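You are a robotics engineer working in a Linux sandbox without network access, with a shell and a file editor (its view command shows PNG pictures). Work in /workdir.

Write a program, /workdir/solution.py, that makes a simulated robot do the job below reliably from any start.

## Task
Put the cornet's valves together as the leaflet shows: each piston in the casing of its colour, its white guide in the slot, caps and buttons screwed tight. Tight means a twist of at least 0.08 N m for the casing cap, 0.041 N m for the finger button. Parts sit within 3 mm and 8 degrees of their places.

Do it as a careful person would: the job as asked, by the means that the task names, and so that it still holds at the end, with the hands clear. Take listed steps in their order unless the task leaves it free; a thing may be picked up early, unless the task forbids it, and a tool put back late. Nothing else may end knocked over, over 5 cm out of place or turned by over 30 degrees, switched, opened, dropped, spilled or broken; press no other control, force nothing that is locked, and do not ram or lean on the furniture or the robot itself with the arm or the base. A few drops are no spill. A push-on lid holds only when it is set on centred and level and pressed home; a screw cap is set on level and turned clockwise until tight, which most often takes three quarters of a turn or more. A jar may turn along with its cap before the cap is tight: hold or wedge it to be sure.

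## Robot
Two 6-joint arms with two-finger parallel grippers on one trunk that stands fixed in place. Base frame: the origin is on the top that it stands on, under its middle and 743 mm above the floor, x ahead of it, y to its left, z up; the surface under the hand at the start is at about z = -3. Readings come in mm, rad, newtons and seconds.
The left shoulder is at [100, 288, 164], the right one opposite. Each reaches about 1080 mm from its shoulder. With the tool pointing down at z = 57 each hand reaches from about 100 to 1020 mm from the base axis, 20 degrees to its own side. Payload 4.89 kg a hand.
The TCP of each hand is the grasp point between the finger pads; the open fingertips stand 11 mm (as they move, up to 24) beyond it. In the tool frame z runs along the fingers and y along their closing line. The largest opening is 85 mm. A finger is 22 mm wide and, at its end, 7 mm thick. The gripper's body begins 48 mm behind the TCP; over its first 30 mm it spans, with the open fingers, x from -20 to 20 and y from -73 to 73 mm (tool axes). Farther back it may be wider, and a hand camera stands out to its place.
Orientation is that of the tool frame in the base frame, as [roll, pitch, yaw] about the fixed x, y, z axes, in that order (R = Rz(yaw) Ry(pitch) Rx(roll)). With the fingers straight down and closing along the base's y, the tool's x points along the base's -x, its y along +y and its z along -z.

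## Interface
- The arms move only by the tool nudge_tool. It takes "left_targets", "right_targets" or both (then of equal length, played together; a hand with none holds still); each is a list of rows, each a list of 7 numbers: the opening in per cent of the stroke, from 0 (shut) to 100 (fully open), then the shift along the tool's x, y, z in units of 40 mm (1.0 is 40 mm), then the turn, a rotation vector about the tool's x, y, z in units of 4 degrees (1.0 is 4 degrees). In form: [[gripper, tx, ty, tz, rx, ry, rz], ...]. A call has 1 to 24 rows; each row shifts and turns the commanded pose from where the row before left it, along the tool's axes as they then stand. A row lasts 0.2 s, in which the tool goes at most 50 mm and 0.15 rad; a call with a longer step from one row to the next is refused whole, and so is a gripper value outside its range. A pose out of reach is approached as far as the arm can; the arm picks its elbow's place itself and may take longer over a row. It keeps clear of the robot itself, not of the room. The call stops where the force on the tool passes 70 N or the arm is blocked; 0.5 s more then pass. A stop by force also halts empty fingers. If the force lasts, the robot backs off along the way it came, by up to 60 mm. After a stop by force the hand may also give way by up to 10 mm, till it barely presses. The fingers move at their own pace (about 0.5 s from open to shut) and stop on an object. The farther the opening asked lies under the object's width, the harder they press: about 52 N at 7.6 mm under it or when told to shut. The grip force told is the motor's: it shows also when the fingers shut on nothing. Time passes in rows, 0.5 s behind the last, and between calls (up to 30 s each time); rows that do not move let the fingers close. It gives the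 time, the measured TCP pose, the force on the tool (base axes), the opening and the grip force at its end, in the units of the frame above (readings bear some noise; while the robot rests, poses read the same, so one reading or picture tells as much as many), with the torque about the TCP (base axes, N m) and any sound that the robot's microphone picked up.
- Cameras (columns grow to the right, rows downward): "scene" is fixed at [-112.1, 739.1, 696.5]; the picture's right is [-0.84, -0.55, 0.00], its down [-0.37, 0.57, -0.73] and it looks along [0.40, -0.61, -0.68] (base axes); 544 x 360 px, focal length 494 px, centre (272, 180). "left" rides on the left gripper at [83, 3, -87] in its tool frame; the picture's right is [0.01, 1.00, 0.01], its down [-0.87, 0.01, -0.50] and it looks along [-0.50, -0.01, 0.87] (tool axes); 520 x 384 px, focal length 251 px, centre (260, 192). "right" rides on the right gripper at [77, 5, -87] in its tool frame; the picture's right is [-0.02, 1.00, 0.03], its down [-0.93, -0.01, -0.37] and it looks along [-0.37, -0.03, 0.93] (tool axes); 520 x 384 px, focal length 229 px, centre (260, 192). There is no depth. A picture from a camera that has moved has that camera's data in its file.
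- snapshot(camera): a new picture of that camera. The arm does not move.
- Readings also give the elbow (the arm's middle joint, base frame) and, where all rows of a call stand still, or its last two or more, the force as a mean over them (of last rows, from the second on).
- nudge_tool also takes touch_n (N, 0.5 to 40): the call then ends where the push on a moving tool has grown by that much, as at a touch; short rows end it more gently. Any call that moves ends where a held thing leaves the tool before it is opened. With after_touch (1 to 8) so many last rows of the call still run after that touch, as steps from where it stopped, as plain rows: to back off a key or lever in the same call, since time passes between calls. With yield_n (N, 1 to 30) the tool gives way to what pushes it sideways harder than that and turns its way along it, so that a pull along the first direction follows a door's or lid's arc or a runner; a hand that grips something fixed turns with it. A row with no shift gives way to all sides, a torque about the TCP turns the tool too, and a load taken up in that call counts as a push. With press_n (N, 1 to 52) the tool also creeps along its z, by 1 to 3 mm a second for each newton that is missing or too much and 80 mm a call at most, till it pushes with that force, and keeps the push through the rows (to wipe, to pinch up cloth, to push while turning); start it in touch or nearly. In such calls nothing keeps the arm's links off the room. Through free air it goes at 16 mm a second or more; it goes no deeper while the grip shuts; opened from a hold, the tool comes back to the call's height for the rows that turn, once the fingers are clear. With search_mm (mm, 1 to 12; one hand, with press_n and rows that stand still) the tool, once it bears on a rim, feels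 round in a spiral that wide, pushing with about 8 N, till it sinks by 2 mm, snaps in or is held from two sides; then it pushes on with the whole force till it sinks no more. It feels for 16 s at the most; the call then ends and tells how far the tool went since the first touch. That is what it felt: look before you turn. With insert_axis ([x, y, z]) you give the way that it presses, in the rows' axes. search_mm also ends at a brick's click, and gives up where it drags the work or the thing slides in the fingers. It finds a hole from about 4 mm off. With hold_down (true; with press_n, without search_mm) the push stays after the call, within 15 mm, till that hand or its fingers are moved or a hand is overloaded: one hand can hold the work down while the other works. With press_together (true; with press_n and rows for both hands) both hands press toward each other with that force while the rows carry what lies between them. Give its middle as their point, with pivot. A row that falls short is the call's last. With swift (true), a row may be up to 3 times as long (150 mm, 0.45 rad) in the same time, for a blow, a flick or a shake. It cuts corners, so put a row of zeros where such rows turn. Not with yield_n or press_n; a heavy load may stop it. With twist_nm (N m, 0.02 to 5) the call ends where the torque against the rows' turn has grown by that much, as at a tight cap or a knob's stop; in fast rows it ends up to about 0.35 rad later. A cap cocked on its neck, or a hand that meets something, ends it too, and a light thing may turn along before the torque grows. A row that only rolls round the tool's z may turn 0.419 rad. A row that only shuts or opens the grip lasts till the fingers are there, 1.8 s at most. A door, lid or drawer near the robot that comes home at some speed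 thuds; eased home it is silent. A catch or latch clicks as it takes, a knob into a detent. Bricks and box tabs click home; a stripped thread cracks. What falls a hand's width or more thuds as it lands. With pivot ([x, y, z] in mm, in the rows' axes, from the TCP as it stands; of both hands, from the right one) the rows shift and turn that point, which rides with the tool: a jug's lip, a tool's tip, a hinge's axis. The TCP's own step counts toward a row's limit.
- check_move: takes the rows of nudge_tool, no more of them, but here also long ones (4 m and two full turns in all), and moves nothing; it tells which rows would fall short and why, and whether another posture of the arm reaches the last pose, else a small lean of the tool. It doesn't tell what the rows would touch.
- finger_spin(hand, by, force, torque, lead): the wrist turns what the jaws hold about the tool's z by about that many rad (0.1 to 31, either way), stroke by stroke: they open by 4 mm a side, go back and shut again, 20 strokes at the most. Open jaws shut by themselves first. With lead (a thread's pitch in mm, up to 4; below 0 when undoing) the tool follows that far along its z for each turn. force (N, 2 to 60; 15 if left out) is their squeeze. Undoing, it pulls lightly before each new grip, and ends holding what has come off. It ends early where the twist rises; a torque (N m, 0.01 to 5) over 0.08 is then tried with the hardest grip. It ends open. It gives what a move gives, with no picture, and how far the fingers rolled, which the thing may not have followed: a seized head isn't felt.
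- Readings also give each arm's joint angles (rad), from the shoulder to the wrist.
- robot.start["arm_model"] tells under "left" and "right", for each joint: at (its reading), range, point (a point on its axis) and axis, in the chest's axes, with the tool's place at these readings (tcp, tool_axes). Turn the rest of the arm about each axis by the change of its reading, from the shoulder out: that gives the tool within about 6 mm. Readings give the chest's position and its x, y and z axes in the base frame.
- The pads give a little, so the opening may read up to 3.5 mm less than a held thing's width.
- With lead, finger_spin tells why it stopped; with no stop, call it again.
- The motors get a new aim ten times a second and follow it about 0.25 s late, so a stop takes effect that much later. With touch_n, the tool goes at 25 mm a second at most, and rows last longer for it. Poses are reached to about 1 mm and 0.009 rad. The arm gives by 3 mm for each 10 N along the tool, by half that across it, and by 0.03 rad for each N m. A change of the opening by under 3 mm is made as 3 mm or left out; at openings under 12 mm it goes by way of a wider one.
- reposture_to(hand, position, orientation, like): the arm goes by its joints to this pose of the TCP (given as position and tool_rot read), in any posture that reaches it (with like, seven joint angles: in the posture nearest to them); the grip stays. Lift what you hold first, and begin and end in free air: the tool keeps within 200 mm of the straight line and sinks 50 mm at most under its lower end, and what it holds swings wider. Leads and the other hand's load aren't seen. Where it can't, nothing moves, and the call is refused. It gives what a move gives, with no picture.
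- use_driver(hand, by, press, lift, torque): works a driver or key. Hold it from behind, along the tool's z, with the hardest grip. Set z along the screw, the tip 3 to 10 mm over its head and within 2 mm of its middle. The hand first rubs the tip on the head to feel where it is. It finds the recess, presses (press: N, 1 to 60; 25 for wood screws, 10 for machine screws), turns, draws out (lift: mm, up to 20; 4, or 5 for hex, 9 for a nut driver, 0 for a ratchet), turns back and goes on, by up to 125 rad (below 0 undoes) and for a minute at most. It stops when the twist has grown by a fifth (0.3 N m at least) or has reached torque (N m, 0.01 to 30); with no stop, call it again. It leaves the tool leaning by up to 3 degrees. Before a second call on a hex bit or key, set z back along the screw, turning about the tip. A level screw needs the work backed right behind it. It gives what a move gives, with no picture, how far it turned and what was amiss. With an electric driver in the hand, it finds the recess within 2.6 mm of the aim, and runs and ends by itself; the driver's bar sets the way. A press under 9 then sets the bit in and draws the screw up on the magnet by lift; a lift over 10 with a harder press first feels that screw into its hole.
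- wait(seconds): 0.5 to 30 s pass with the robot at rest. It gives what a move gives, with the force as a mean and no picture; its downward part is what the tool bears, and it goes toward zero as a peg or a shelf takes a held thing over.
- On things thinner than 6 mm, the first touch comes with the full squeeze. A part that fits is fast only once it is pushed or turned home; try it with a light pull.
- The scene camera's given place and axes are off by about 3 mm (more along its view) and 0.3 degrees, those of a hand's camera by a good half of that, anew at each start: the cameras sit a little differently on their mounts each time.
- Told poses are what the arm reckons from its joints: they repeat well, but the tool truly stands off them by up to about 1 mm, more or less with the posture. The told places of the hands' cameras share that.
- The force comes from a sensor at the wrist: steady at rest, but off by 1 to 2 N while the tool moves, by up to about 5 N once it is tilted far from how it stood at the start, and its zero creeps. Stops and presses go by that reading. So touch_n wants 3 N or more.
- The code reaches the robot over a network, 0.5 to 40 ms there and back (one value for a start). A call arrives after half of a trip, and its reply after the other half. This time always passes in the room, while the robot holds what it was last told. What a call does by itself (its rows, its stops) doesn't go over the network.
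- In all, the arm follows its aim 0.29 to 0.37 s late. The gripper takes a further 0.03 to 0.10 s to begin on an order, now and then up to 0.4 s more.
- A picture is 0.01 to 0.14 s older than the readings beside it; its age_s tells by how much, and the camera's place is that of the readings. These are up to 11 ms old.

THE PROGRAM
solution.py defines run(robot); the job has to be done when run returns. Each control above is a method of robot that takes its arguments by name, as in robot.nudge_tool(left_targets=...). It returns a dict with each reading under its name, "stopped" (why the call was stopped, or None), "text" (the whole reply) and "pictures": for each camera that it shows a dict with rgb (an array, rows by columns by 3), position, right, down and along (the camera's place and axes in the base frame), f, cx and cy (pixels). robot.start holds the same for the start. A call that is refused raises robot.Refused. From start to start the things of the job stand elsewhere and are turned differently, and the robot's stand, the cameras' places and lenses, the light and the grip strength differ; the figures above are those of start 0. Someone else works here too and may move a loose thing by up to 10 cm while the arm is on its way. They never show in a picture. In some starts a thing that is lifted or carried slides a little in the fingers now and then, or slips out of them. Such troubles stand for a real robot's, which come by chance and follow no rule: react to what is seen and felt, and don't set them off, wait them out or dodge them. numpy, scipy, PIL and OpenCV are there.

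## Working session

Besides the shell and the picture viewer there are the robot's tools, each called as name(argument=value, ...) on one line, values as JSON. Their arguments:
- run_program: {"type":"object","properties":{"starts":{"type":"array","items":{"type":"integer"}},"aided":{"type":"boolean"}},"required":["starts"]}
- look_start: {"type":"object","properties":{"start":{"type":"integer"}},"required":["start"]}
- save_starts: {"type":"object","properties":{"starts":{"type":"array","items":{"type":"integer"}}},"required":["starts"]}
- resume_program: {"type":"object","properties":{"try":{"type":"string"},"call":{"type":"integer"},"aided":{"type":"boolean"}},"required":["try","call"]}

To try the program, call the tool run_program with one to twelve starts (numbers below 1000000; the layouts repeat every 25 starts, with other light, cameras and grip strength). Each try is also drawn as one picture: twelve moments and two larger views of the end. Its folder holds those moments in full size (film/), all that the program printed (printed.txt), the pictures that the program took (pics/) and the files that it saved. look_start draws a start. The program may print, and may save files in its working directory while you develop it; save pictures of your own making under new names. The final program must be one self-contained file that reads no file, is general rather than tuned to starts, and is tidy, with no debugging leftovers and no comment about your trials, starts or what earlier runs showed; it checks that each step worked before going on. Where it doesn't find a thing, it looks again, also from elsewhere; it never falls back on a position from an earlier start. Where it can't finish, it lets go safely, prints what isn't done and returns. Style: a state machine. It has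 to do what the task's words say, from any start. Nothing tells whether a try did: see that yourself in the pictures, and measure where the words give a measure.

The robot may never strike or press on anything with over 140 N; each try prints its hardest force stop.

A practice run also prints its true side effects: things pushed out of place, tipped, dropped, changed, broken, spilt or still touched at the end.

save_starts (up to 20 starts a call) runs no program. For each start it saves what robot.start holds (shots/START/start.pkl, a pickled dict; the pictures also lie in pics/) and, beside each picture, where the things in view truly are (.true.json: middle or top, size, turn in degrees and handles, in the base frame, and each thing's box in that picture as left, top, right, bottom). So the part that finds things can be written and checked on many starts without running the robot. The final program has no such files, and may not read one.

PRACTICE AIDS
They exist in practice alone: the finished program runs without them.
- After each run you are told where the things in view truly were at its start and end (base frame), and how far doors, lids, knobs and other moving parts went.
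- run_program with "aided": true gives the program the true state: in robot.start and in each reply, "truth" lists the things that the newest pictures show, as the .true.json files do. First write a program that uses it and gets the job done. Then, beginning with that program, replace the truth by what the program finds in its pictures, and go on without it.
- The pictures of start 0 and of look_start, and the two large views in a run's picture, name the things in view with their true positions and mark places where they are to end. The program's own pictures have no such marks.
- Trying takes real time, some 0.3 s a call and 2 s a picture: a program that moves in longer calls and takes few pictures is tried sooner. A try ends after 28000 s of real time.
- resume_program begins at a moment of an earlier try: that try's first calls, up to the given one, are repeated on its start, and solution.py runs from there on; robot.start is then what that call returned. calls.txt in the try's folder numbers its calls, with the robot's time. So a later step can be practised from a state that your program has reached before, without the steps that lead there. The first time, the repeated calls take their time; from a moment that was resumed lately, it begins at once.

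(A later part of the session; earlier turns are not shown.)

View /workdir/runs/054_start100/film.png

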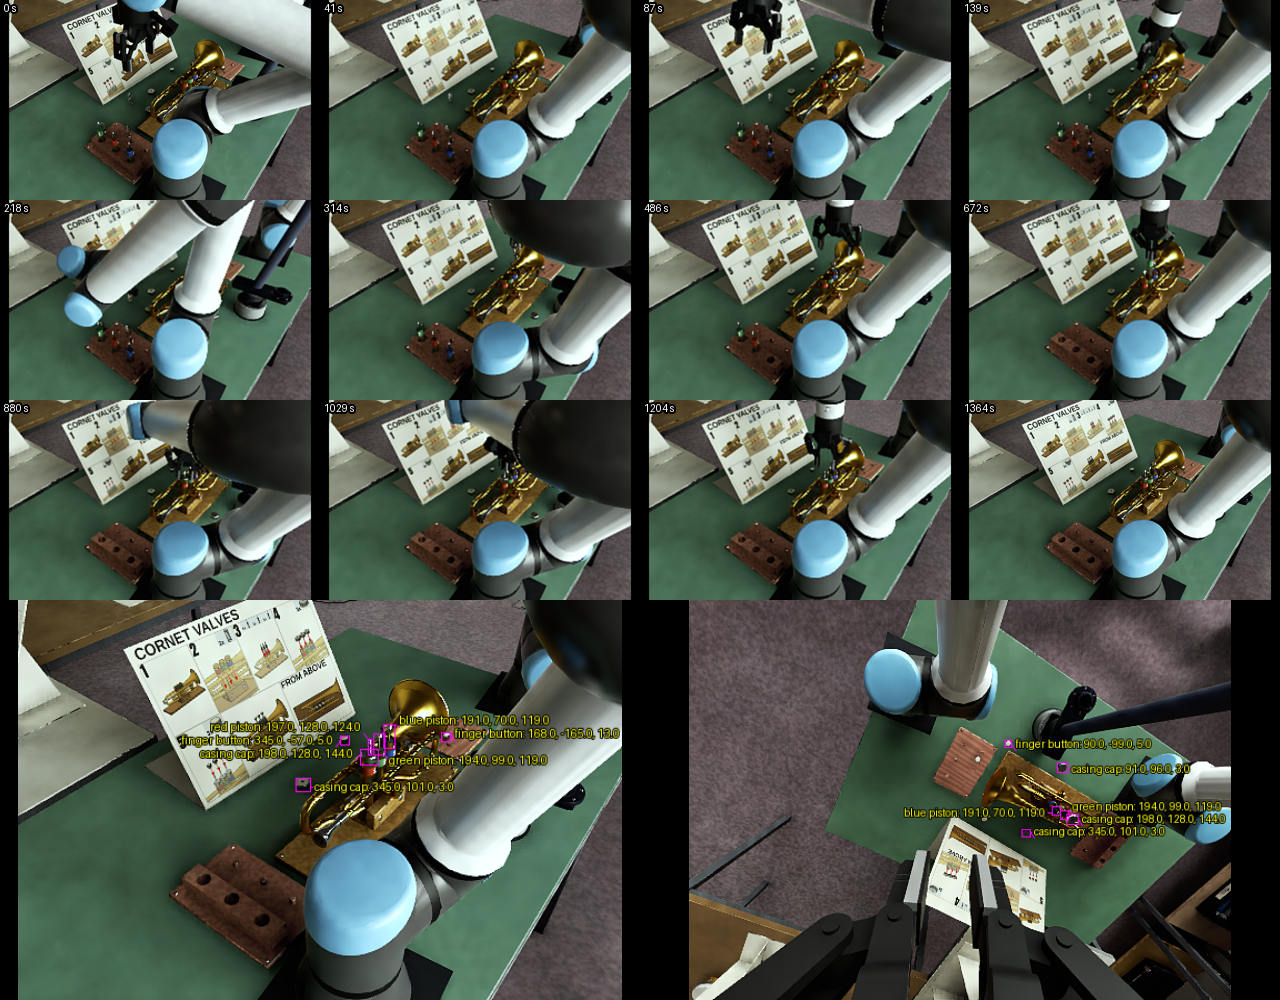

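```bash
cd /workdir && sed -n 1,160p runs/054_start100/log.txt | cut -c1-330
```

```text
0 SURVEY right t0 cpu0 mem106
84 SIGHT_VALVES right t91 cpu7 mem276
105   rims [193.4  98.1 142.4] -6.58 1.082 0.43
130   rims [194.2  99.1 142.3] -6.54 1.087 0.49
130 [(27.0, 'red'), (-27.0, 'blue'), (0.0, 'green')] level -2.41 
   cap[297.6 186.7   3.4] T2 s62; cap[344.  100.3   3.4] T4 s54; cap[90.6 95.1  5.2] T6 s54; button[346.9 -55.8   7.4] T19 s44; spring[378.7 182.1  17.4] T1 s43; button[ 167.1 -164.4   12.1] T1 s40; button[ 88.3 -98.4   5.7] T0 s39; spring[286.4 319.4  26.4] T0 s36; spring[363.7 352.1  25.2] T4 s35; cap[153.  331.7  10.4] T85 s1
130 CHOOSE spring red spring[378.7 182.1  17.4] T1 s43
130 EXAMINE left t169 cpu31 mem402
150   views left 4 [378.7 182.1  17.4] | true valve spring [ 2.3  0.9 -0.4] T0 Y-51.0
150   rec spring[379.8 182.1  16.9] T0 s43 | true valve spring [1.2 0.9 0.1] T0 Y-51.0
150 PICK left t223 cpu39 mem402
155   close True 15.90 16.05 20.8 [-0.2  0.8  1. ]
156 CARRY left t241 cpu39 mem402
158 INSERT left t244 cpu39 mem402
161   sinks True to -18.40 at -20.1 [0. 0.] 0.00 [-0.5  0.3  0.2]
161 RELEASE left t253 cpu39 mem402
162 heard: thud
163   close False 11.10 16.05 0.1 [-0.4  0.6  0.7]
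164 CHECK left t256 cpu39 mem402
164 CHOOSE spring blue spring[286.4 319.4  26.4] T0 s36
164 EXAMINE left t256 cpu39 mem402
183   views left 4 [286.4 319.4  26.4] | true valve spring [ 1.6  1.6 -1.4] T0 Y-89.0
183   rec spring[287.6 320.2  25.2] T0 s37 | true valve spring [ 0.4  0.8 -0.2] T0 Y-89.0
183 PICK left t290 cpu47 mem402
189   close True 15.70 16.05 16.5 [-0.1  0.4  1.1]
190 CARRY left t311 cpu47 mem402
192 INSERT left t314 cpu47 mem402
195   sinks True to -18.40 at -20.4 [0. 0.] 0.00 [-0.1 -0.5  0.2]
195 RELEASE left t323 cpu47 mem402
196 heard: thud
197   close False 11.60 16.05 0.1 [0.1 0.3 0.5]
198 CHECK left t327 cpu47 mem402
198 CHOOSE spring green spring[363.7 352.1  25.2] T4 s35
198 EXAMINE left t327 cpu47 mem402
216   views left 4 [363.7 352.1  25.2] | true valve spring [ 1.3  1.9 -0.2] T0 Y161.0
216   rec spring[364.8 352.3  25.1] T0 s41 | true valve spring [ 0.2  1.7 -0.1] T0 Y161.0
216 PICK left t351 cpu54 mem402
222   close True 15.90 16.05 20.5 [-0.1  0.5  0.7]
223 CARRY left t370 cpu54 mem402
225 INSERT left t373 cpu54 mem402
228   sinks True to -18.40 at -20.5 [0. 0.] 0.00 [-0.4 -0.1  0.3]
228 RELEASE left t382 cpu54 mem402
229 heard: thud
230   close False 11.10 16.05 0.0 [0.  0.4 0.5]
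231 CHECK left t386 cpu54 mem402
231 CHOOSE piston red piston[211.5 408.9  59.9] T0 s999
231 EXAMINE right t386 cpu54 mem403
250   views right 4 [211.5 408.9  76.2] | true blue piston [ -0.5  -0.9 -15.2] T0 Y-77.0
254   piston piston[212.1 409.5  61.4] T0 s35 blue g-163 | true blue piston [-1.1 -1.5 -0.4] T0 Y-77.0
254 PICK right t427 cpu62 mem403
260   close True 4.90 4.99 40.0 [0.6 0.2 0.3]
261 CARRY right t445 cpu62 mem403
265   hand piston[-0.3  0.  46.9] T179 s35 blue g103 -> [0. 0. 0.] 0.00 miss [ 0.4  0.5 -0.5] | true blue piston [-1.3 -0.3 -0.5] T0 Y-100.0
265 INSERT right t449 cpu62 mem480
271     press -10.00 20.00 -> -14.4 0.00 [-0.1 -1.   6.5]
271   sinks True to -10.00 at -14.4 [0. 0.] 0.00 [-0.1 -1.   6.5]
272     slide -19.7 0.00 [ 0.5 -0.9  6.2] [ 0.1 -0.2  0. ]
273     slide -50.8 0.00 [-0.2 -1.4  6.8] [ 0.1 -0.5  0. ]
274     press -66.50 16.80 -> -67.4 0.00 [-2.1 -3.6 13.5]
274 RELEASE right t473 cpu62 mem480
276 CHECK right t477 cpu62 mem480
280    proud -1.03 True [0.5 0.8 2.2] 0.00
281 CHOOSE piston red piston[270.8 402.1  59.9] T0 s999
281 EXAMINE right t484 cpu62 mem480
298   views right 4 [270.8 402.1  76.2] | true red piston [ -0.8  -1.1 -15.2] T0 Y-62.0
302   piston piston[271.4 402.2  61.3] T0 s46 red g-154 | true red piston [-1.4 -1.2 -0.3] T0 Y-62.0
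302 PICK right t519 cpu67 mem480
309   close True 4.90 4.99 40.4 [0.7 0.4 0.5]
310 CARRY right t536 cpu68 mem480
314   hand piston[-0.2 -0.  44.9] T179 s46 red g34 -> [0. 0. 0.] 0.00 miss [-0.1  0.8  0.9] | true red piston [-0.5 -0.1 -0.4] T0 Y-94.0
314 INSERT right t540 cpu68 mem492
320     press -10.00 20.00 -> -13.5 0.00 [-0.2 -2.1 10.9]
320   sinks True to -10.00 at -13.5 [0. 0.] 0.00 [-0.2 -2.1 10.9]
321     slide -19.7 0.00 [-0.4 -1.7 10.8] [ 0.7 -0.5  0. ]
322     slide -50.1 0.00 [-1.  -3.3 10.3] [ 0.5 -1.1  0. ]
323     press -66.50 20.30 -> -65.8* 0.00 [-0.1 -0.3  2.2]
323 RELEASE right t564 cpu68 mem492
325 CHECK right t567 cpu68 mem492
329    proud 1.67 True [0.2 0.  0.8] 0.00
330    proud -0.93 True [0.5 0.6 2.3] 0.00
331 CHOOSE piston green piston[330.  395.4  59.9] T0 s999
331 EXAMINE right t578 cpu68 mem492
349   views right 4 [330.  395.4  76.2] | true green piston [ -0.    0.6 -15.2] T0 Y-147.0
354   piston piston[330.6 395.4  61.1] T0 s52 green g127 | true green piston [-0.6  0.6 -0.1] T0 Y-147.0
354 PICK right t617 cpu74 mem492
361   close True 4.90 4.99 39.8 [1.5 0.8 0.8]
362 CARRY right t636 cpu74 mem492
366   hand piston[ 0.4 -0.  45.1] T179 s52 green g113 -> [-1.9  0.   2.9] -2.82 miss [ 0.1  0.2 -0.8] | true green piston [-0.8 -2.1  3. ] T0 Y-101.0
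366 !! Setback: the piston has slid in the fingers.
366 RECOVER right t640 cpu74 mem492
366 CARRY right t640 cpu74 mem492
370   hand piston[-1.5  0.  48. ] T177 s52 green g113 -> [0. 0. 0.] 0.00 miss [-0.  -0.1  0.1] | true green piston [-0.7 -1.8  2.5] T3 Y-101.0
370 INSERT right t642 cpu74 mem492
376   sinks False to -10.00 at 0.0* [0. 0.] 0.00 [ 0.  -0.4  0.1]
379   sinks False to -10.00 at 0.2* [ 0.3 -1.2] 0.00 [-0.2 -0.5 -0.1]
382   sinks False to -10.00 at 0.0* [ 1.2 -0.3] 0.00 [-0.1 -0.5  0. ]
385   sinks False to -10.00 at -0.1* [0.8 0.9] 0.00 [ 0.2 -0.3  0. ]
388     press -10.00 20.00 -> -13.5 0.00 [-0.8  2.3  9.5]
388   sinks True to -10.00 at -13.5 [-0.3  1.2] 0.00 [-0.8  2.3  9.5]
389     slide -20.1 0.00 [-0.8 -0.2  7.7] [-0.4  2.7  0. ]
390     slide -50.6 0.00 [-1.6 -3.4  8.7] [-0.7  2.   0. ]
391     press -66.50 18.70 -> -57.5* 0.00 [-0.2  0.2  1.5]
392     slide -26.8 3.00 [  2.7  -2.6 -10.7] [-0.2  1.5  0. ]
393     slide -51.1 6.00 [ 0.8 -6.8  7.5] [0.  0.1 0. ]
394     press -66.50 17.50 -> -65.1* 6.00 [ 0.  -1.8  0. ]
394 RELEASE right t687 cpu74 mem492
396 CHECK right t690 cpu74 mem492
400    proud -0.73 True [0.  0.7 1.1] 0.00
401 CHOOSE cap red cap[298.3 186.6   3. ] T2 s63
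401 EXAMINE left t698 cpu74 mem492
422   views left 4 [298.3 186.6   3. ] | true casing cap [0.7 1.4 0. ] T0 Y28.0
422   rec cap[298.6 186.4   2.8] T0 s55 | true casing cap [0.4 1.6 0.2] T0 Y28.0
422 PICK left t733 cpu82 mem492
427   close True 27.30 27.33 21.3 [-1.   0.9  3.5]
428 CARRY left t754 cpu82 mem492
430 INSERT left t757 cpu83 mem492
432   sinks True to 13.90 at 10.9 [0. 0.] 0.00 [ 0.5 -0.3 -0.7]
435   sinks False to -5.00 at -1.2* [0. 0.] 0.00 [ 3.3 -0.4 -0.8]
438   sinks False to -5.00 at 0.7* [0.1 0.9] 0.00 [ 3.  -4.3 -0.9]
441   sinks False to -5.00 at 1.1* [-0.7  0.5] 0.00 [ 7.  -5.8 -2. ]
444   sinks False to -5.00 at 0.9* [-0.8 -0.4] 0.00 [ 9.9 -0.2 -1.8]
447   sinks False to -5.00 at 0.9* [-0.1 -0.9] 0.00 [ 4.8  0.9 -1.2]
450   sinks False to -5.00 at 0.8* [ 0.7 -0.5] 0.00 [ 0.5  0.9 -0.9]
453   sinks False to -5.00 at -2.7* [0.8 0.4] 0.00 [  4.8  -6.4 -13.7]
454 TIGHTEN left t788 cpu83 mem492
454   range 33
455   range 34
551   screwed 1631.33 None -33.92 0.03
551   tw 30/-1 30/0 40/0 30/0 0/0 20/-1 40/1 20/-0 50/0 40/0 0/0 0/-0 70/0 10/0 20/-0 120/1 50/-1 50/-1 90/-1 80/-0 -10/-0 120/1 110/-0 80/3 110/-0
551 !! Setback: the cap of the red valve does not get tight.
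551 RECOVER left t1018 cpu83 mem492
552 STOP stopped in row 4 (left hand): the force on the tool passed its limit at 83 N (the readings are from after the stop); the commanded pose is now the measured one
552 SET_DOWN left t1019 cpu83 mem492
554 STOP stopped in row 5 (left hand): the force on the tool passed its limit at 92 N (the readings are from after the stop); the commanded pose is now the measured one
554 !! Setback: the left arm was stopped on its way: stopped in row 5 (left hand): the force on the tool passed its limit at 92 N (the readings are from after the stop); the commanded pose is now the measured one.
554 RECOVER left t1021 cpu83 mem492
555 STOP stopped in row 5 (left hand): the force on the tool passed its limit at 98 N (the readings are from after the stop); the commanded pose is now the measured one
555 SET_DOWN left t1022 cpu83 mem492
557 STOP stopped in row 5 (left hand): the force on the tool passed its limit at 88 N (the readings are from after the stop); the commanded pose is now the measured one
557 !! Setback: the left arm was stopped on its way: stopped in row 5 (left hand): the force on the tool passed its limit at 88 N (the readings are from after the stop); the commanded pose is now the measured one.
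557 RECOVER left t1024 cpu83 mem492
558 STOP stopped in row 5 (left hand): the held thing left the tool; the commanded pose is now the measured one
558 CHECK left t1026 cpu83 mem492
562    proud 0.46 True [0.3 0.1 1.1] 12.70
563    proud 0.46 True [-0.6  0.1  0.2] 12.70
564 PICK left t1038 cpu84 mem492
570   close True 26.50 27.33 17.3 [-0.1  0.6  0.4]
571 STOP stopped in row 6 (left hand): the held thing left the tool; the commanded pose is now the measured one
571 !! Setback: the left arm was stopped on its way: stopped in row 6 (left hand): the held thing left the tool; the commanded pose is now the measured one.
571 RECOVER left t1048 cpu84 mem492
572 CHECK left t1049 cpu84 mem492
576    proud 0.36 True [0.  0.1 0.7] 13.20
577    proud 0.36 True [0.2 0.  2.7] 13.20
578 PICK left t1060 cpu84 mem492
584   close True 27.30 27.33 21.0 [ 1.6 -1.9  2.3]
585 STOP stopped in row 7 (left hand): the held thing left the tool; the commanded pose is now the measured one
585 !! Setback: the left arm was stopped on its way: stopped in row 7 (left hand): the held thing left the tool; the commanded pose is now the measured one.
585 RECOVER left t1070 cpu84 mem492
586 CHECK left t1071 cpu84 mem492
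591    proud 0.36 True [0.5 0.4 1.1] 12.70
```

```bash
cd /workdir && cat dev/src/p_fitting.py
```

```text
# --------------------------------------------------------------------------- fitting a part by feel

GENTLE, FIRM, HARD = 4.0, 20.0, 40.0     # newtons
LEAST_TURN, MOST_TURN = 240, 1600        # degrees within which a thread gets tight
PLAY = 5.0                               # how far the fingers open between two strokes


def rings_of(*radii):
    """Sideways offsets to try: none at first, then ever wider."""
    counts = [max(6, round(2 * math.pi * radius / 1.3)) for radius in radii]
    return np.concatenate([np.zeros((1, 3))] + [r * heading(np.arange(n) * 360 / n) for r, n in zip(radii, counts)])


class Fitting:
    """An arm that works on one valve with the part that it holds. Heights are those of the part's foot over the rim."""

    def __init__(self, arm, valve, visit):
        self.arm, self.valve, self.visit, self.hold = arm, valve, visit, arm.held
        self.kind, self.size = self.hold.kind, self.hold.size
        self.way = visit.pose.R @ (EY if self.hold.guide is None else self.hold.guide)
        self.offset, self.spin, self.idle_twist = np.zeros(3), 0.0, 0.0
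        self.is_complete = False

    def pose(self, height):
        centre = self.valve.at(self.arm.cornet, height + self.kind.height / 2) + self.offset
        return placings(self.hold, centre, UP, turn(UP, self.spin) @ self.way)

    def foot(self, pose):
        return self.hold.carried_by(pose).at(0) - self.valve.at(self.arm.cornet, 0)

    @property
    def height(self):
        return self.foot(self.arm.pose)[2] / self.size

    def press_to(self, height, push, step=1.0):
        """Lowers the part to a height, or till it bears with that push. Tells whether it does."""
        return self.arm.feel(self.pose(height - GIVE * push), push, step)

    def sinks(self, top, end):
        """Lowers the part gently past something that high. Tells whether it got to the end; if not, it is lifted again."""
        touched = self.arm.feel(self.pose(top + 3), FIRM / 2) or self.press_to(end, GENTLE)
        if touched and self.height > top + 1.5:      # it hangs lower in the fingers than was thought
            self.take_height_as(top + 0.5)
        if touched and self.kind is BUTTON and self.height > end + 0.5:         # the stem's chamfer may lead it on
            self.press_to(end, 1.8 * GENTLE)
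        if touched and self.kind is PISTON and self.height < top - 0.5:         # past the chamfer, the fit is close
            self.press_to(end, FIRM)
            if end + 2 < self.height < top - 2.5:
                self.press_to(end, HARD)
        if self.height < end + 2:
            return True
        self.arm.move(self.pose(top + 3))
        return False

    def finds_way(self, top, end, offsets=rings_of(1.2, 2.4, 3.6), confirmed=lambda: True):
        """Tries the offsets till the part sinks from top to end."""
        for self.offset in self.offset + offsets @ axes_round(UP, self.visit.pose.R[:, 0]).T:
            if self.sinks(top, end):
                if confirmed():
                    if norm(self.arm.load[:2]) > 2:
                        self.offset = self.foot(self.arm.pose) * [1, 1, 0]
                    return True
                self.arm.move(self.pose(top + 3))
        return False

    def gauge(self):
        """Sets the part on the rim, beside the bore, to feel how far it hangs out of the fingers."""
        self.offset = BORE * self.size * heading(self.arm.cornet.yaw)
        if self.press_to(-20, GENTLE, 2.0):
            self.take_height_as(0.5)
        self.arm.move(self.pose(6))
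        self.offset = np.zeros(3)

    def take_height_as(self, height):
        self.hold = replace(self.hold, centre=self.hold.centre - (self.height - height) * self.size * self.hold.axis)

    def slide_to(self, height, spin):
        """Moves a piston along its bore. A close fit lets it turn only meanwhile."""
        self.spin = spin
        self.arm.feel(self.pose(height), HARD)
        self.offset = self.offset + GIVE / 2 * self.arm.load * [1, 1, 0]

    def finds_slot(self):
        """Slides a piston down, turned a little farther each time, till its guide sinks into the slot."""
        on_rim = -GUIDE_HEIGHTS[0]
        for spin in (0, 6, -6, 12, -12, 18, -18, 24, -24):
            self.slide_to(on_rim + 35, (self.spin + spin) / 2)
            self.slide_to(on_rim + 4, spin)
            self.press_to(on_rim - 8, max(self.arm.load[2], 0) + FIRM / 2)
            if self.height < on_rim - 4.5:
                return True
        return False

    def is_on_stem(self):
        """A button that is on the stem cannot be moved sideways."""
        here = self.arm.aim
        for way in (here.R[:, 1], -here.R[:, 1]):
            held_back = self.arm.feel(here.shifted(4 * way), 3, 0.7)
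            self.arm.move(here)
            if not held_back:
                return False
        return True

    def insert(self):
        """Brings the part to its seat. Tells whether it got there."""
        self.idle_twist = self.twist
        if self.kind is SPRING:
            return self.finds_way(0, self.foot(self.visit.pose)[2] / self.size + GIVE * GENTLE)
        if self.kind is PISTON:
            self.gauge()
            return self.finds_way(0, -10) and self.finds_slot()
        if self.kind is BUTTON:
            return self.finds_way(STEM_TOP, BUTTON.seat, confirmed=self.is_on_stem)
        if not self.finds_way(STEM_TOP, STEM_TOP - CAP.height - 2):
            return False
        if not self.finds_way(0, CAP.seat, rings_of(0.9)):
            self.offset = np.zeros(3)       # the stem leads it onto the neck when the fingers open
            self.arm.move(self.pose(2))
        return True

    def stroke_range(self):
        """How many degrees the fingers can turn the part each way between the other valves."""
        spins = np.arange(45)
        poses = placings(self.hold, self.valve.at(self.arm.cornet, self.kind.seat + self.kind.height / 2), UP,
                         turn(UP, np.r_[spins, -spins]) @ self.way)
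        others = [solid for valve in self.arm.bench.valves if valve is not self.valve for part in valve.parts for solid in part.solids]
        hand = working_hand(self.hold.width, self.hold.width + PLAY)
        free = (self.arm.clearance(poses, hand, others) > 1.8) & (self.arm.clearance(poses, hand, self.arm.bench.fixed) > 1.2)
        free &= self.arm.can_stand(joint_angles(self.arm.side, poses), hand)
        return np.cumprod(free.reshape(2, -1).all(0)).sum()

    @property
    def twist(self):
        return self.arm.read("wrist_torque")[2]

    def turn_to(self, spin, **limits):
        self.spin = spin
        return self.arm.move(self.pose(self.kind.seat), **limits)

    def regrip(self, spin, hard):
        self.arm.let_go(self.hold.width + PLAY)
        self.turn_to(spin)
        if not self.arm.close_on(self.hold, hard):
            raise Setback(f"the {self.kind.name} is no longer on the {self.valve.colour} valve")

    def screw_down(self, reach):
        """Turns the part clockwise, stroke by stroke. Gives by how many degrees, and the twist that it bears if it got tight."""
        arm, kind, turned, slips = self.arm, self.kind, 0.0, 0
        trusted = 8 - reach         # nearer to a stroke's end, a twist may come from a finger on the next valve
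        while turned < MOST_TURN:
            self.regrip(reach, hard=slips or turned > 0.6 * MOST_TURN)
            slack = max(self.twist, self.idle_twist)
            wanted = kind.twist * max(2 - slips / 3, 1) + 0.03      # as much to spare as the pads' friction allows
            stiff = self.turn_to(-reach, twist_nm=1.2 * kind.twist)
            self.spin = wrap(bearing(arm.pose.R[:, 1]) - bearing(self.way))
            turned += reach - self.spin
            slips += bool(stiff) and self.spin > trusted
            while stiff and self.spin > trusted:
                self.spin -= 1.5
                arm.follow(Pose.stack([self.pose(kind.seat)] * 3))
                if self.twist - slack >= wanted:
                    return turned, self.twist - slack
            if slips == 8:
                return turned, 1.2 * kind.twist
        return turned, None

    def tighten(self):
        """Screws the part down. Gives the twist that it then bears, or None if it does not get tight."""
        self.spin = -self.stroke_range()
        self.arm.move(self.pose(self.height), twist_nm=self.kind.twist)
        self.hold, self.offset = holds(self.kind, self.size)[0], np.zeros(3)
        reach = max(self.stroke_range(), 12)
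        for _ in range(3):
            turned, twist = self.screw_down(reach)
            if turned > LEAST_TURN:
                break
            twist = None        # tight so soon, it is cocked and has to be undone
            for _ in range(math.ceil((turned + LEAST_TURN + 60) / (2 * reach))):
                self.regrip(-reach, hard=True)
                self.turn_to(reach)
        self.arm.held = self.hold
        return twist

    def press_on_top(self, clear):
        """Presses on the part with the fingertips, coming from that high. Gives by how much it stands proud of its seat."""
        arm, kind = self.arm, self.kind
        opening = 13.0 if kind is CAP else 0.0
        top = self.valve.at(arm.cornet, kind.seat - kind.draw + kind.height)
        on_top = Pose.putting((0, 0 if opening else 3.5, fingertip(opening) - PAD_GIVE), top, axes_round(-UP, self.visit.pose.R[:, 0]))
        if not arm.travel(on_top.shifted(clear * UP), on_top, opening):
            raise Setback(f"the fingertips do not get at the {self.valve.colour} valve's {kind.name}")
        for push in (FIRM / 2, HARD):
            arm.feel(on_top.shifted(-(GIVE * push + 4) * UP), push, 1.5)
            proud = arm.pose.p[2] - on_top.p[2]
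            if proud < 0.6:
                break
        arm.move(arm.aim.shifted(25 * UP))
        return proud
```

```bash
cd /workdir && cat dev/src/z_job.py
```

```text
# -------------------------------------------------------------------------------- the state machine

# Where the left hand looks from at first: x, y, z, yaw, pitch. The right hand mirrors it.
SURVEY = ((300, 158, 290, -35, 35), (340, 10, 290, 15, 45), (340, 60, 320, -5, 15), (350, 80, 310, -170, 0),
          (130, 140, 305, -150, 0), (230, 50, 280, 0, 0), (200, 170, 280, 110, 0), (230, 270, 280, 60, 20),
          (330, 290, 305, 90, 20), (480, 235, 320, 110, 20))


class State(enum.Enum):
    SURVEY = enum.auto()
    SIGHT_VALVES = enum.auto()
    CHOOSE = enum.auto()
    SEARCH = enum.auto()
    EXAMINE = enum.auto()
    PICK = enum.auto()
    DRAG = enum.auto()
    CARRY = enum.auto()
    SET_DOWN = enum.auto()
    INSERT = enum.auto()
    TIGHTEN = enum.auto()
    RELEASE = enum.auto()
    CHECK = enum.auto()
    RECOVER = enum.auto()
    FINISH = enum.auto()
    END = enum.auto()


# How often a state may be entered with no part fitted in between.
MOST_VISITS = {State.SURVEY: 4, State.SEARCH: 28, State.EXAMINE: 50, State.INSERT: 7, State.RECOVER: 12}


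class Job:
    """Each state is the method of its name, which gives the next state or raises a Setback."""

    def __init__(self, robot):
        self.bench, readings = Bench(), dict(robot.start)
        self.arms = left, right = [Arm(robot, readings, self.bench, name) for name in SIDES]
        left.other, right.other = right, left
        self.visits = collections.Counter()
        self.overview = {arm: [] for arm in self.arms}
        self.spots = grid(*(np.arange(low, high, 3) for low, high in zip(*BENCH_AREA)))
        self.hope = np.ones(self.spots.shape[:2])       # how likely it is that a part lies unnoticed on each spot
        self.arm = right
        self.kind = self.part = self.valve = self.fitting = None
        self.picks = []         # the visits made to take a part, since the last one was fitted
        self.fumbles = 0        # failed picks in a row
        self.tries = 0          # at fitting the part as it is now held

    def run(self):
        state = State.SURVEY
        while state is not State.END:
            self.visits[state] += 1
            if self.visits[state] > MOST_VISITS.get(state, math.inf):
                state = State.FINISH
            try:
                state = getattr(self, state.name.lower())()
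            except Setback as setback:
                print(f"Setback: {setback}.")
                state = State.RECOVER

    # Getting to know the bench

    def survey(self):
        bench, again = self.bench, self.visits[State.SURVEY] - 1
        for arm in reversed(self.arms):
            for x, y, z, yaw, pitch in SURVEY:
                place = np.array([x + 15.0 * again, y * arm.side, z + 25 * again])
                if arm.travel(Pose(place, tool_axes((yaw - 12 * again) * arm.side, pitch))):
                    self.overview[arm].append(arm.look())
        views = sum(self.overview.values(), [])
        leaflet = find_leaflet(views, bench.level)
        for arm in self.arms:
            leaflet = leaflet and calibrate_camera(self.overview[arm], leaflet)
        bench.leaflet = leaflet
        if not (leaflet and find_boards(views, bench) and fit_rack(views, bench)):
            raise Setback("the leaflet, the cornet and the racks were not all found")
        bench.fixed = bench.fixed_things()
        return State.SIGHT_VALVES

    def sight_valves(self):
        bench, views = self.bench, []
        bench.parts = bench.racked_pistons()
        for arm in self.arms:
            own = arm.look_around(bench.cornet.at((RIM_HEIGHT + 2) * UP), 10, 5, (-15, 0, 15, 30))
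            arm.cornet, match = fit_rims(own, bench.cornet) if len(own) > 2 else (None, 0)
            if match < 0.28:
                raise Setback(f"the {arm.name} hand's camera does not make out the casings")
            views += own
        size = np.mean([arm.cornet.size for arm in self.arms])
        for arm in self.arms:
            arm.cornet = Fixture(arm.cornet.at(RIM_HEIGHT * UP) - size * RIM_HEIGHT * UP, arm.cornet.yaw, size)
        bench.settle(Fixture(np.mean([arm.cornet.origin for arm in self.arms], 0), self.arm.cornet.yaw, size))
        colours = name_colours([tint_of(views, bench.cornet.at((0, y, RIM_HEIGHT - 20)), 11.7 * size) for y in CASING_PLACES])
        bench.valves = sorted(map(Valve, CASING_PLACES, colours), key=lambda valve: -abs(valve.place))
        self.spots[..., 2] = bench.floor(self.spots)
        self.hope *= distance_to(bench.uprights(), self.spots + 8 * UP) > 5
        self.take_stock(sum(self.overview.values(), []), 0.2)
        return State.CHOOSE

    def take_stock(self, views, sharp_enough=0.8):
        """Adds guesses at the parts that the views show, and forgets those that they show to be gone."""
        if len(views) < 2:
            return
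        bench, guesses, heights = self.bench, [], self.spots[..., 2]
        kinds = ORDER if bench.lacks_piston else SMALL_KINDS

        def sharpness(points):
            return sum(view.sample(clear, points) * np.minimum(220 / norm(points - view.camera.p), 1) ** 2 for view, clear in zip(views, clears))

        for tier in (heights == heights.max(), heights < heights.max()):        # on the rack's block, and below it
            taller = [solid for solid in bench.uprights() if solid.bounds[1, 2] > heights[tier].max() + 1]
            clears = [view.clear_of(taller) for view in views]
            shown = sharpness(self.spots + 8 * UP) * tier
            self.hope *= np.exp(-np.minimum(shown, 2))
            guesses += [guess_at(views, clears, bench, spot, kinds) for spot in tangled_spots(views, clears, self.spots, shown > sharp_enough)]
        guesses += [refine(views, piston, 1, 0) for piston in bench.racked_pistons() if bench.lacks_piston and sharpness(piston.top) > 1.5]
        parts = [part for part in bench.parts if part.kind is PISTON or not part.strength or sharpness(part.centre) < 2.5
                 or guess_at(views, clears, bench, part.centre, SMALL_KINDS).strength > CONVINCING]
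        bench.parts = []
        for part in sorted(parts + [guess for guess in guesses if guess.strength > 2], key=lambda part: -part.credit):
            if not any(part.overlaps(other) for other in bench.parts):
                bench.parts.append(part)

    def suspect(self, place):
        """Something that was here has gone, most likely not far unless it fell from high up."""
        reach = 110 + 0.4 * (place[2] - self.bench.level)
        self.hope += (self.hope > 0) * 2 / (1 + (norm((self.spots - place)[..., :2]) / reach) ** 4)

    def miss(self, part, place):
        """The part is not in the fingers as it should be; it may also be where it was taken from."""
        self.suspect(place)
        self.bench.note(replace(part, strength=CONVINCING, examined=False))

    # Finding the next part

    def choose(self):
        self.valve = min(self.bench.valves, key=lambda valve: len(valve.parts))
        if not self.valve.lacks:
            return State.FINISH
        self.kind, self.fitting = self.valve.lacks[0], None

        def promise(part):
            if part.kind is self.kind:      # a piston that has gone astray is looked for before the others are moved
                return 0 if part.kind is PISTON and part.is_sure and self.bench.lacks_piston else part.strength
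            return part.strength / 2 if not part.examined and part.strength < 28 and PISTON not in (part.kind, self.kind) else 0

        self.part = max(self.bench.parts, key=promise, default=None)
        searches, missed = self.visits[State.SEARCH], self.hope.max() > 1.2
        if not self.part or promise(self.part) < max(6 - searches / 5, missed * 2 * (CONVINCING - searches)):
            return State.SEARCH
        arms = self.arms_near(self.part.centre)
        self.arm, _ = next(grasps(arms, self.part, self.valve, 12), (arms[0], None))
        return State.EXAMINE

    def arms_near(self, place):
        return sorted(self.arms, key=lambda arm: -arm.side * place[1])

    def close_views(self, arm, place, radius, without=None):
        views = arm.look_around(place, radius, 4, without=without)
        return views if len(views) > 2 else views + arm.other.look_around(place, radius, 4 - len(views), without=without)

    def search(self):
        spot = self.spots.reshape(-1, 3)[np.argmax(blur(self.hope, 12) * self.hope ** 0.3)]
        views = self.close_views(self.arms_near(spot)[0], spot + 10 * UP, 25)
        self.hope[norm(self.spots - spot) < 45] *= 0.3
        self.take_stock(views)
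        return State.CHOOSE

    def examine(self):
        bench, guess = self.bench, self.part
        views, part = [], replace(guess, strength=0)
        for arm in (self.arm, self.arm.other):
            views += self.close_views(arm, guess.at(62) if guess.kind is PISTON else guess.centre, 10, guess)
            if len(views) > 1:
                part = locate(views, bench, guess)
            if not CONVINCING / 2 < part.strength < 2.2 * CONVINCING:
                break
        if part.strength < CONVINCING or any(part.colour == valve.colour and part.kind not in valve.lacks for valve in bench.valves):
            part = replace(guess, strength=0)
            if guess.is_sure:
                self.suspect(guess.centre)
        self.part = replace(part.straightened(), examined=True)
        bench.note(self.part, guess)
        self.take_stock(views)
        if self.part.strength and part.kind is PISTON:
            self.valve = next(valve for valve in bench.valves if valve.colour == part.colour)
            if part.tilt < 20:
                self.part = self.find_guide(self.part, views)
        bench.note(self.part)
        if part.strength and part.kind is self.kind is self.valve.lacks[0]:
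            return State.PICK if self.fumbles < 2 else State.DRAG
        return State.CHOOSE

    def find_guide(self, piston, views):
        """A standing piston with the way of its guide, for which the camera goes round it."""
        for attempt in range(5):
            ways, contrast, facing = guide_profile(views, piston)
            best = np.argmax(contrast)
            if contrast[best] > 0.4 - 0.04 * attempt and facing[best] > 0.9 - 0.3 * attempt:
                return replace(piston, guide=ways[best])
            side = ways[best if contrast[best] > 0.22 else np.argmin(facing)] + (0.7 + 0.2 * attempt) * UP
            views = views + self.arm.look_around(piston.at(62), 10, 1, (-40, -20, 0, 20, 40), piston, side)
        return piston       # it is then moved to where it can be seen from all sides

    # Handling it

    def pick(self):
        part = self.part
        self.fumbles += 1
        untried = ((arm, visit) for arm, visit in grasps([self.arm, self.arm.other], part, self.valve)
                   if not any(map(visit.is_like, self.picks[-5:])))
        for arm, visit in itertools.islice(untried, 40):
            if arm.travel(visit.hover, visit.pose, visit.opening):
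                break
        else:
            self.bench.note(replace(part, strength=CONVINCING))       # others of its kind come first
            self.picks.clear()
            raise Setback(f"no hand gets at the {part.kind.name}")
        self.arm, self.tries = arm, 0
        self.picks.append(visit)
        blocked = arm.feel(visit.pose, visit.push, 3.0) and norm(arm.pose.p - visit.pose.p) > 3
        if blocked or not arm.close_on(part):
            arm.let_go(visit.opening)
            arm.move(visit.hover)
            self.miss(part, part.centre)
            raise Setback(f"the {part.kind.name} is not where it was seen")
        self.bench.parts.remove(part)
        arm.held, self.fumbles = part.seen_from(arm.pose).between_pads(), 0
        arm.go(line_between(arm.aim, visit.hover, 6))
        return State.CARRY

    def drag(self):
        """Draws a part that has fallen into a corner out of it."""
        part, self.fumbles = self.part, 0
        for arm, visit, stroke in drags([self.arm, self.arm.other], part):
            if arm.travel(visit.hover, visit.pose.shifted(stroke), visit.opening):
                self.arm = arm
                self.bench.parts.remove(part)
                self.miss(replace(part, centre=part.centre + stroke / 2), part.centre)
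                if not arm.feel(visit.pose, visit.push, 1.5):
                    arm.feel(visit.pose.shifted(-7 * UP), visit.push, 1.0)
                arm.feel(arm.aim.shifted(stroke), FIRM / 2, 3.0)
                arm.back_off()
                break
        return State.CHOOSE

    def carry(self):
        arm = self.arm
        for visit in itertools.islice(fittings(arm, arm.held, self.valve, self.bench.solids()), 8):
            self.fitting = Fitting(arm, self.valve, visit)
            if arm.travel(visit.hover, visit.pose):
                self.check_piston_in_hand()
                return State.INSERT
        return State.SET_DOWN

    def check_piston_in_hand(self):
        """A piston is long, so its foot goes far astray if it tips in the fingers. With other parts, feeling will do."""
        arm, before = self.arm, self.arm.held
        if before.kind is PISTON:
            arm.held = seen_in_hand(arm.look(), before)
            if arm.held is not before:
                raise Setback("the piston has slid in the fingers")

    def set_down(self):
        arm = self.arm
        solids, spots = self.bench.solids(), free_spots(arm, arm.held)
        offers = [itertools.islice(restings(arm, arm.held, stance, spots, solids), 6) for stance in STANCES]
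        for visit in itertools.chain(*offers, self.picks[-1:]):
            if arm.travel(visit.hover, visit.pose):
                self.check_piston_in_hand()
                arm.feel(visit.pose, 3, 2.0)
                self.bench.note(arm.held.carried_by(visit.pose))
                arm.let_go(visit.opening)
                arm.go(line_between(arm.aim, visit.hover, 6))
                return State.CHOOSE
        raise Setback(f"there is no room to set the {arm.held.kind.name} down")

    def insert(self):
        self.tries += 1
        if not self.fitting.insert():
            raise Setback(f"the {self.kind.name} does not go to its seat in the {self.valve.colour} valve")
        return State.TIGHTEN if self.kind.twist else State.RELEASE

    def tighten(self):
        twist = self.fitting.tighten()
        if not twist:
            raise Setback(f"the {self.kind.name} of the {self.valve.colour} valve does not get tight")
        print(f"The {self.valve.colour} valve's {self.kind.name} is tight at {twist:.2f} N m.")
        return State.RELEASE

    def release(self):
        arm = self.arm
        arm.let_go(self.fitting.visit.opening)
        if self.kind is SPRING and arm.close_on(self.fitting.hold):
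            arm.held = self.fitting.hold
            raise Setback("the spring has not dropped into its casing")
        self.fitting.is_complete = True
        self.valve.fill(self.bench.cornet)
        arm.back_off()
        return State.CHECK

    def check(self):
        """Makes sure that the part is in its seat, be it that it was put there or that it slipped over the valve."""
        kind, valve, slipped = self.kind, self.valve, not self.fitting.is_complete
        if kind in valve.lacks:
            valve.fill(self.bench.cornet)
        if kind is SPRING:      # out of the fingers' reach in the casing; one that slipped is there if it is nowhere else
            for _ in range(3 * slipped):
                self.search()
            proud = -math.inf if slipped and self.bench.count(SPRING) > len(self.bench.valves) else 0
        else:
            proud = self.fitting.press_on_top(22 + 0.7 * kind.height * slipped)
        if proud < -3:
            self.suspect(valve.parts.pop().centre)
            self.fitting = None
            raise Setback(f"the {kind.name} is not in the {valve.colour} valve")
        if proud > 2.7 or slipped and kind.twist:
            fitted = valve.parts.pop()
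            self.part = replace(fitted, centre=fitted.centre + (proud - kind.draw) * UP)
            self.bench.note(self.part)
            return State.PICK
        self.visits.clear()
        self.picks.clear()
        return State.CHOOSE

    # When something went wrong, and the end

    def recover(self):
        if not self.bench.valves:
            return State.SURVEY
        arm = self.arm
        if arm.held and not arm.grips(arm.held):
            arm.held = None
            self.miss(self.part, arm.pose.p)
        at_valve = self.fitting and norm((arm.pose.p - self.fitting.visit.pose.p)[:2]) < 30
        arm.back_off()
        arm.other.back_off()
        if arm.held:
            return State.SET_DOWN if self.tries > (self.kind is PISTON) else State.CARRY
        return State.CHECK if at_valve else State.CHOOSE

    def finish(self):
        for _ in range(3):
            with contextlib.suppress(Setback):
                self.recover()
                if self.arm.held:
                    self.set_down()
        for arm in self.arms:
            with contextlib.suppress(Setback):
                arm.park()
        missing = [f"the {valve.colour} valve's {kind.name}" for valve in self.bench.valves for kind in valve.lacks]
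        if not self.bench.valves:
            print("Not done: the cornet's valves were not found.")
        else:
            print(f"Not done: {', '.join(missing)}." if missing else "The valves are put together.")
        return State.END


def run(robot):
    Job(robot).run()
```

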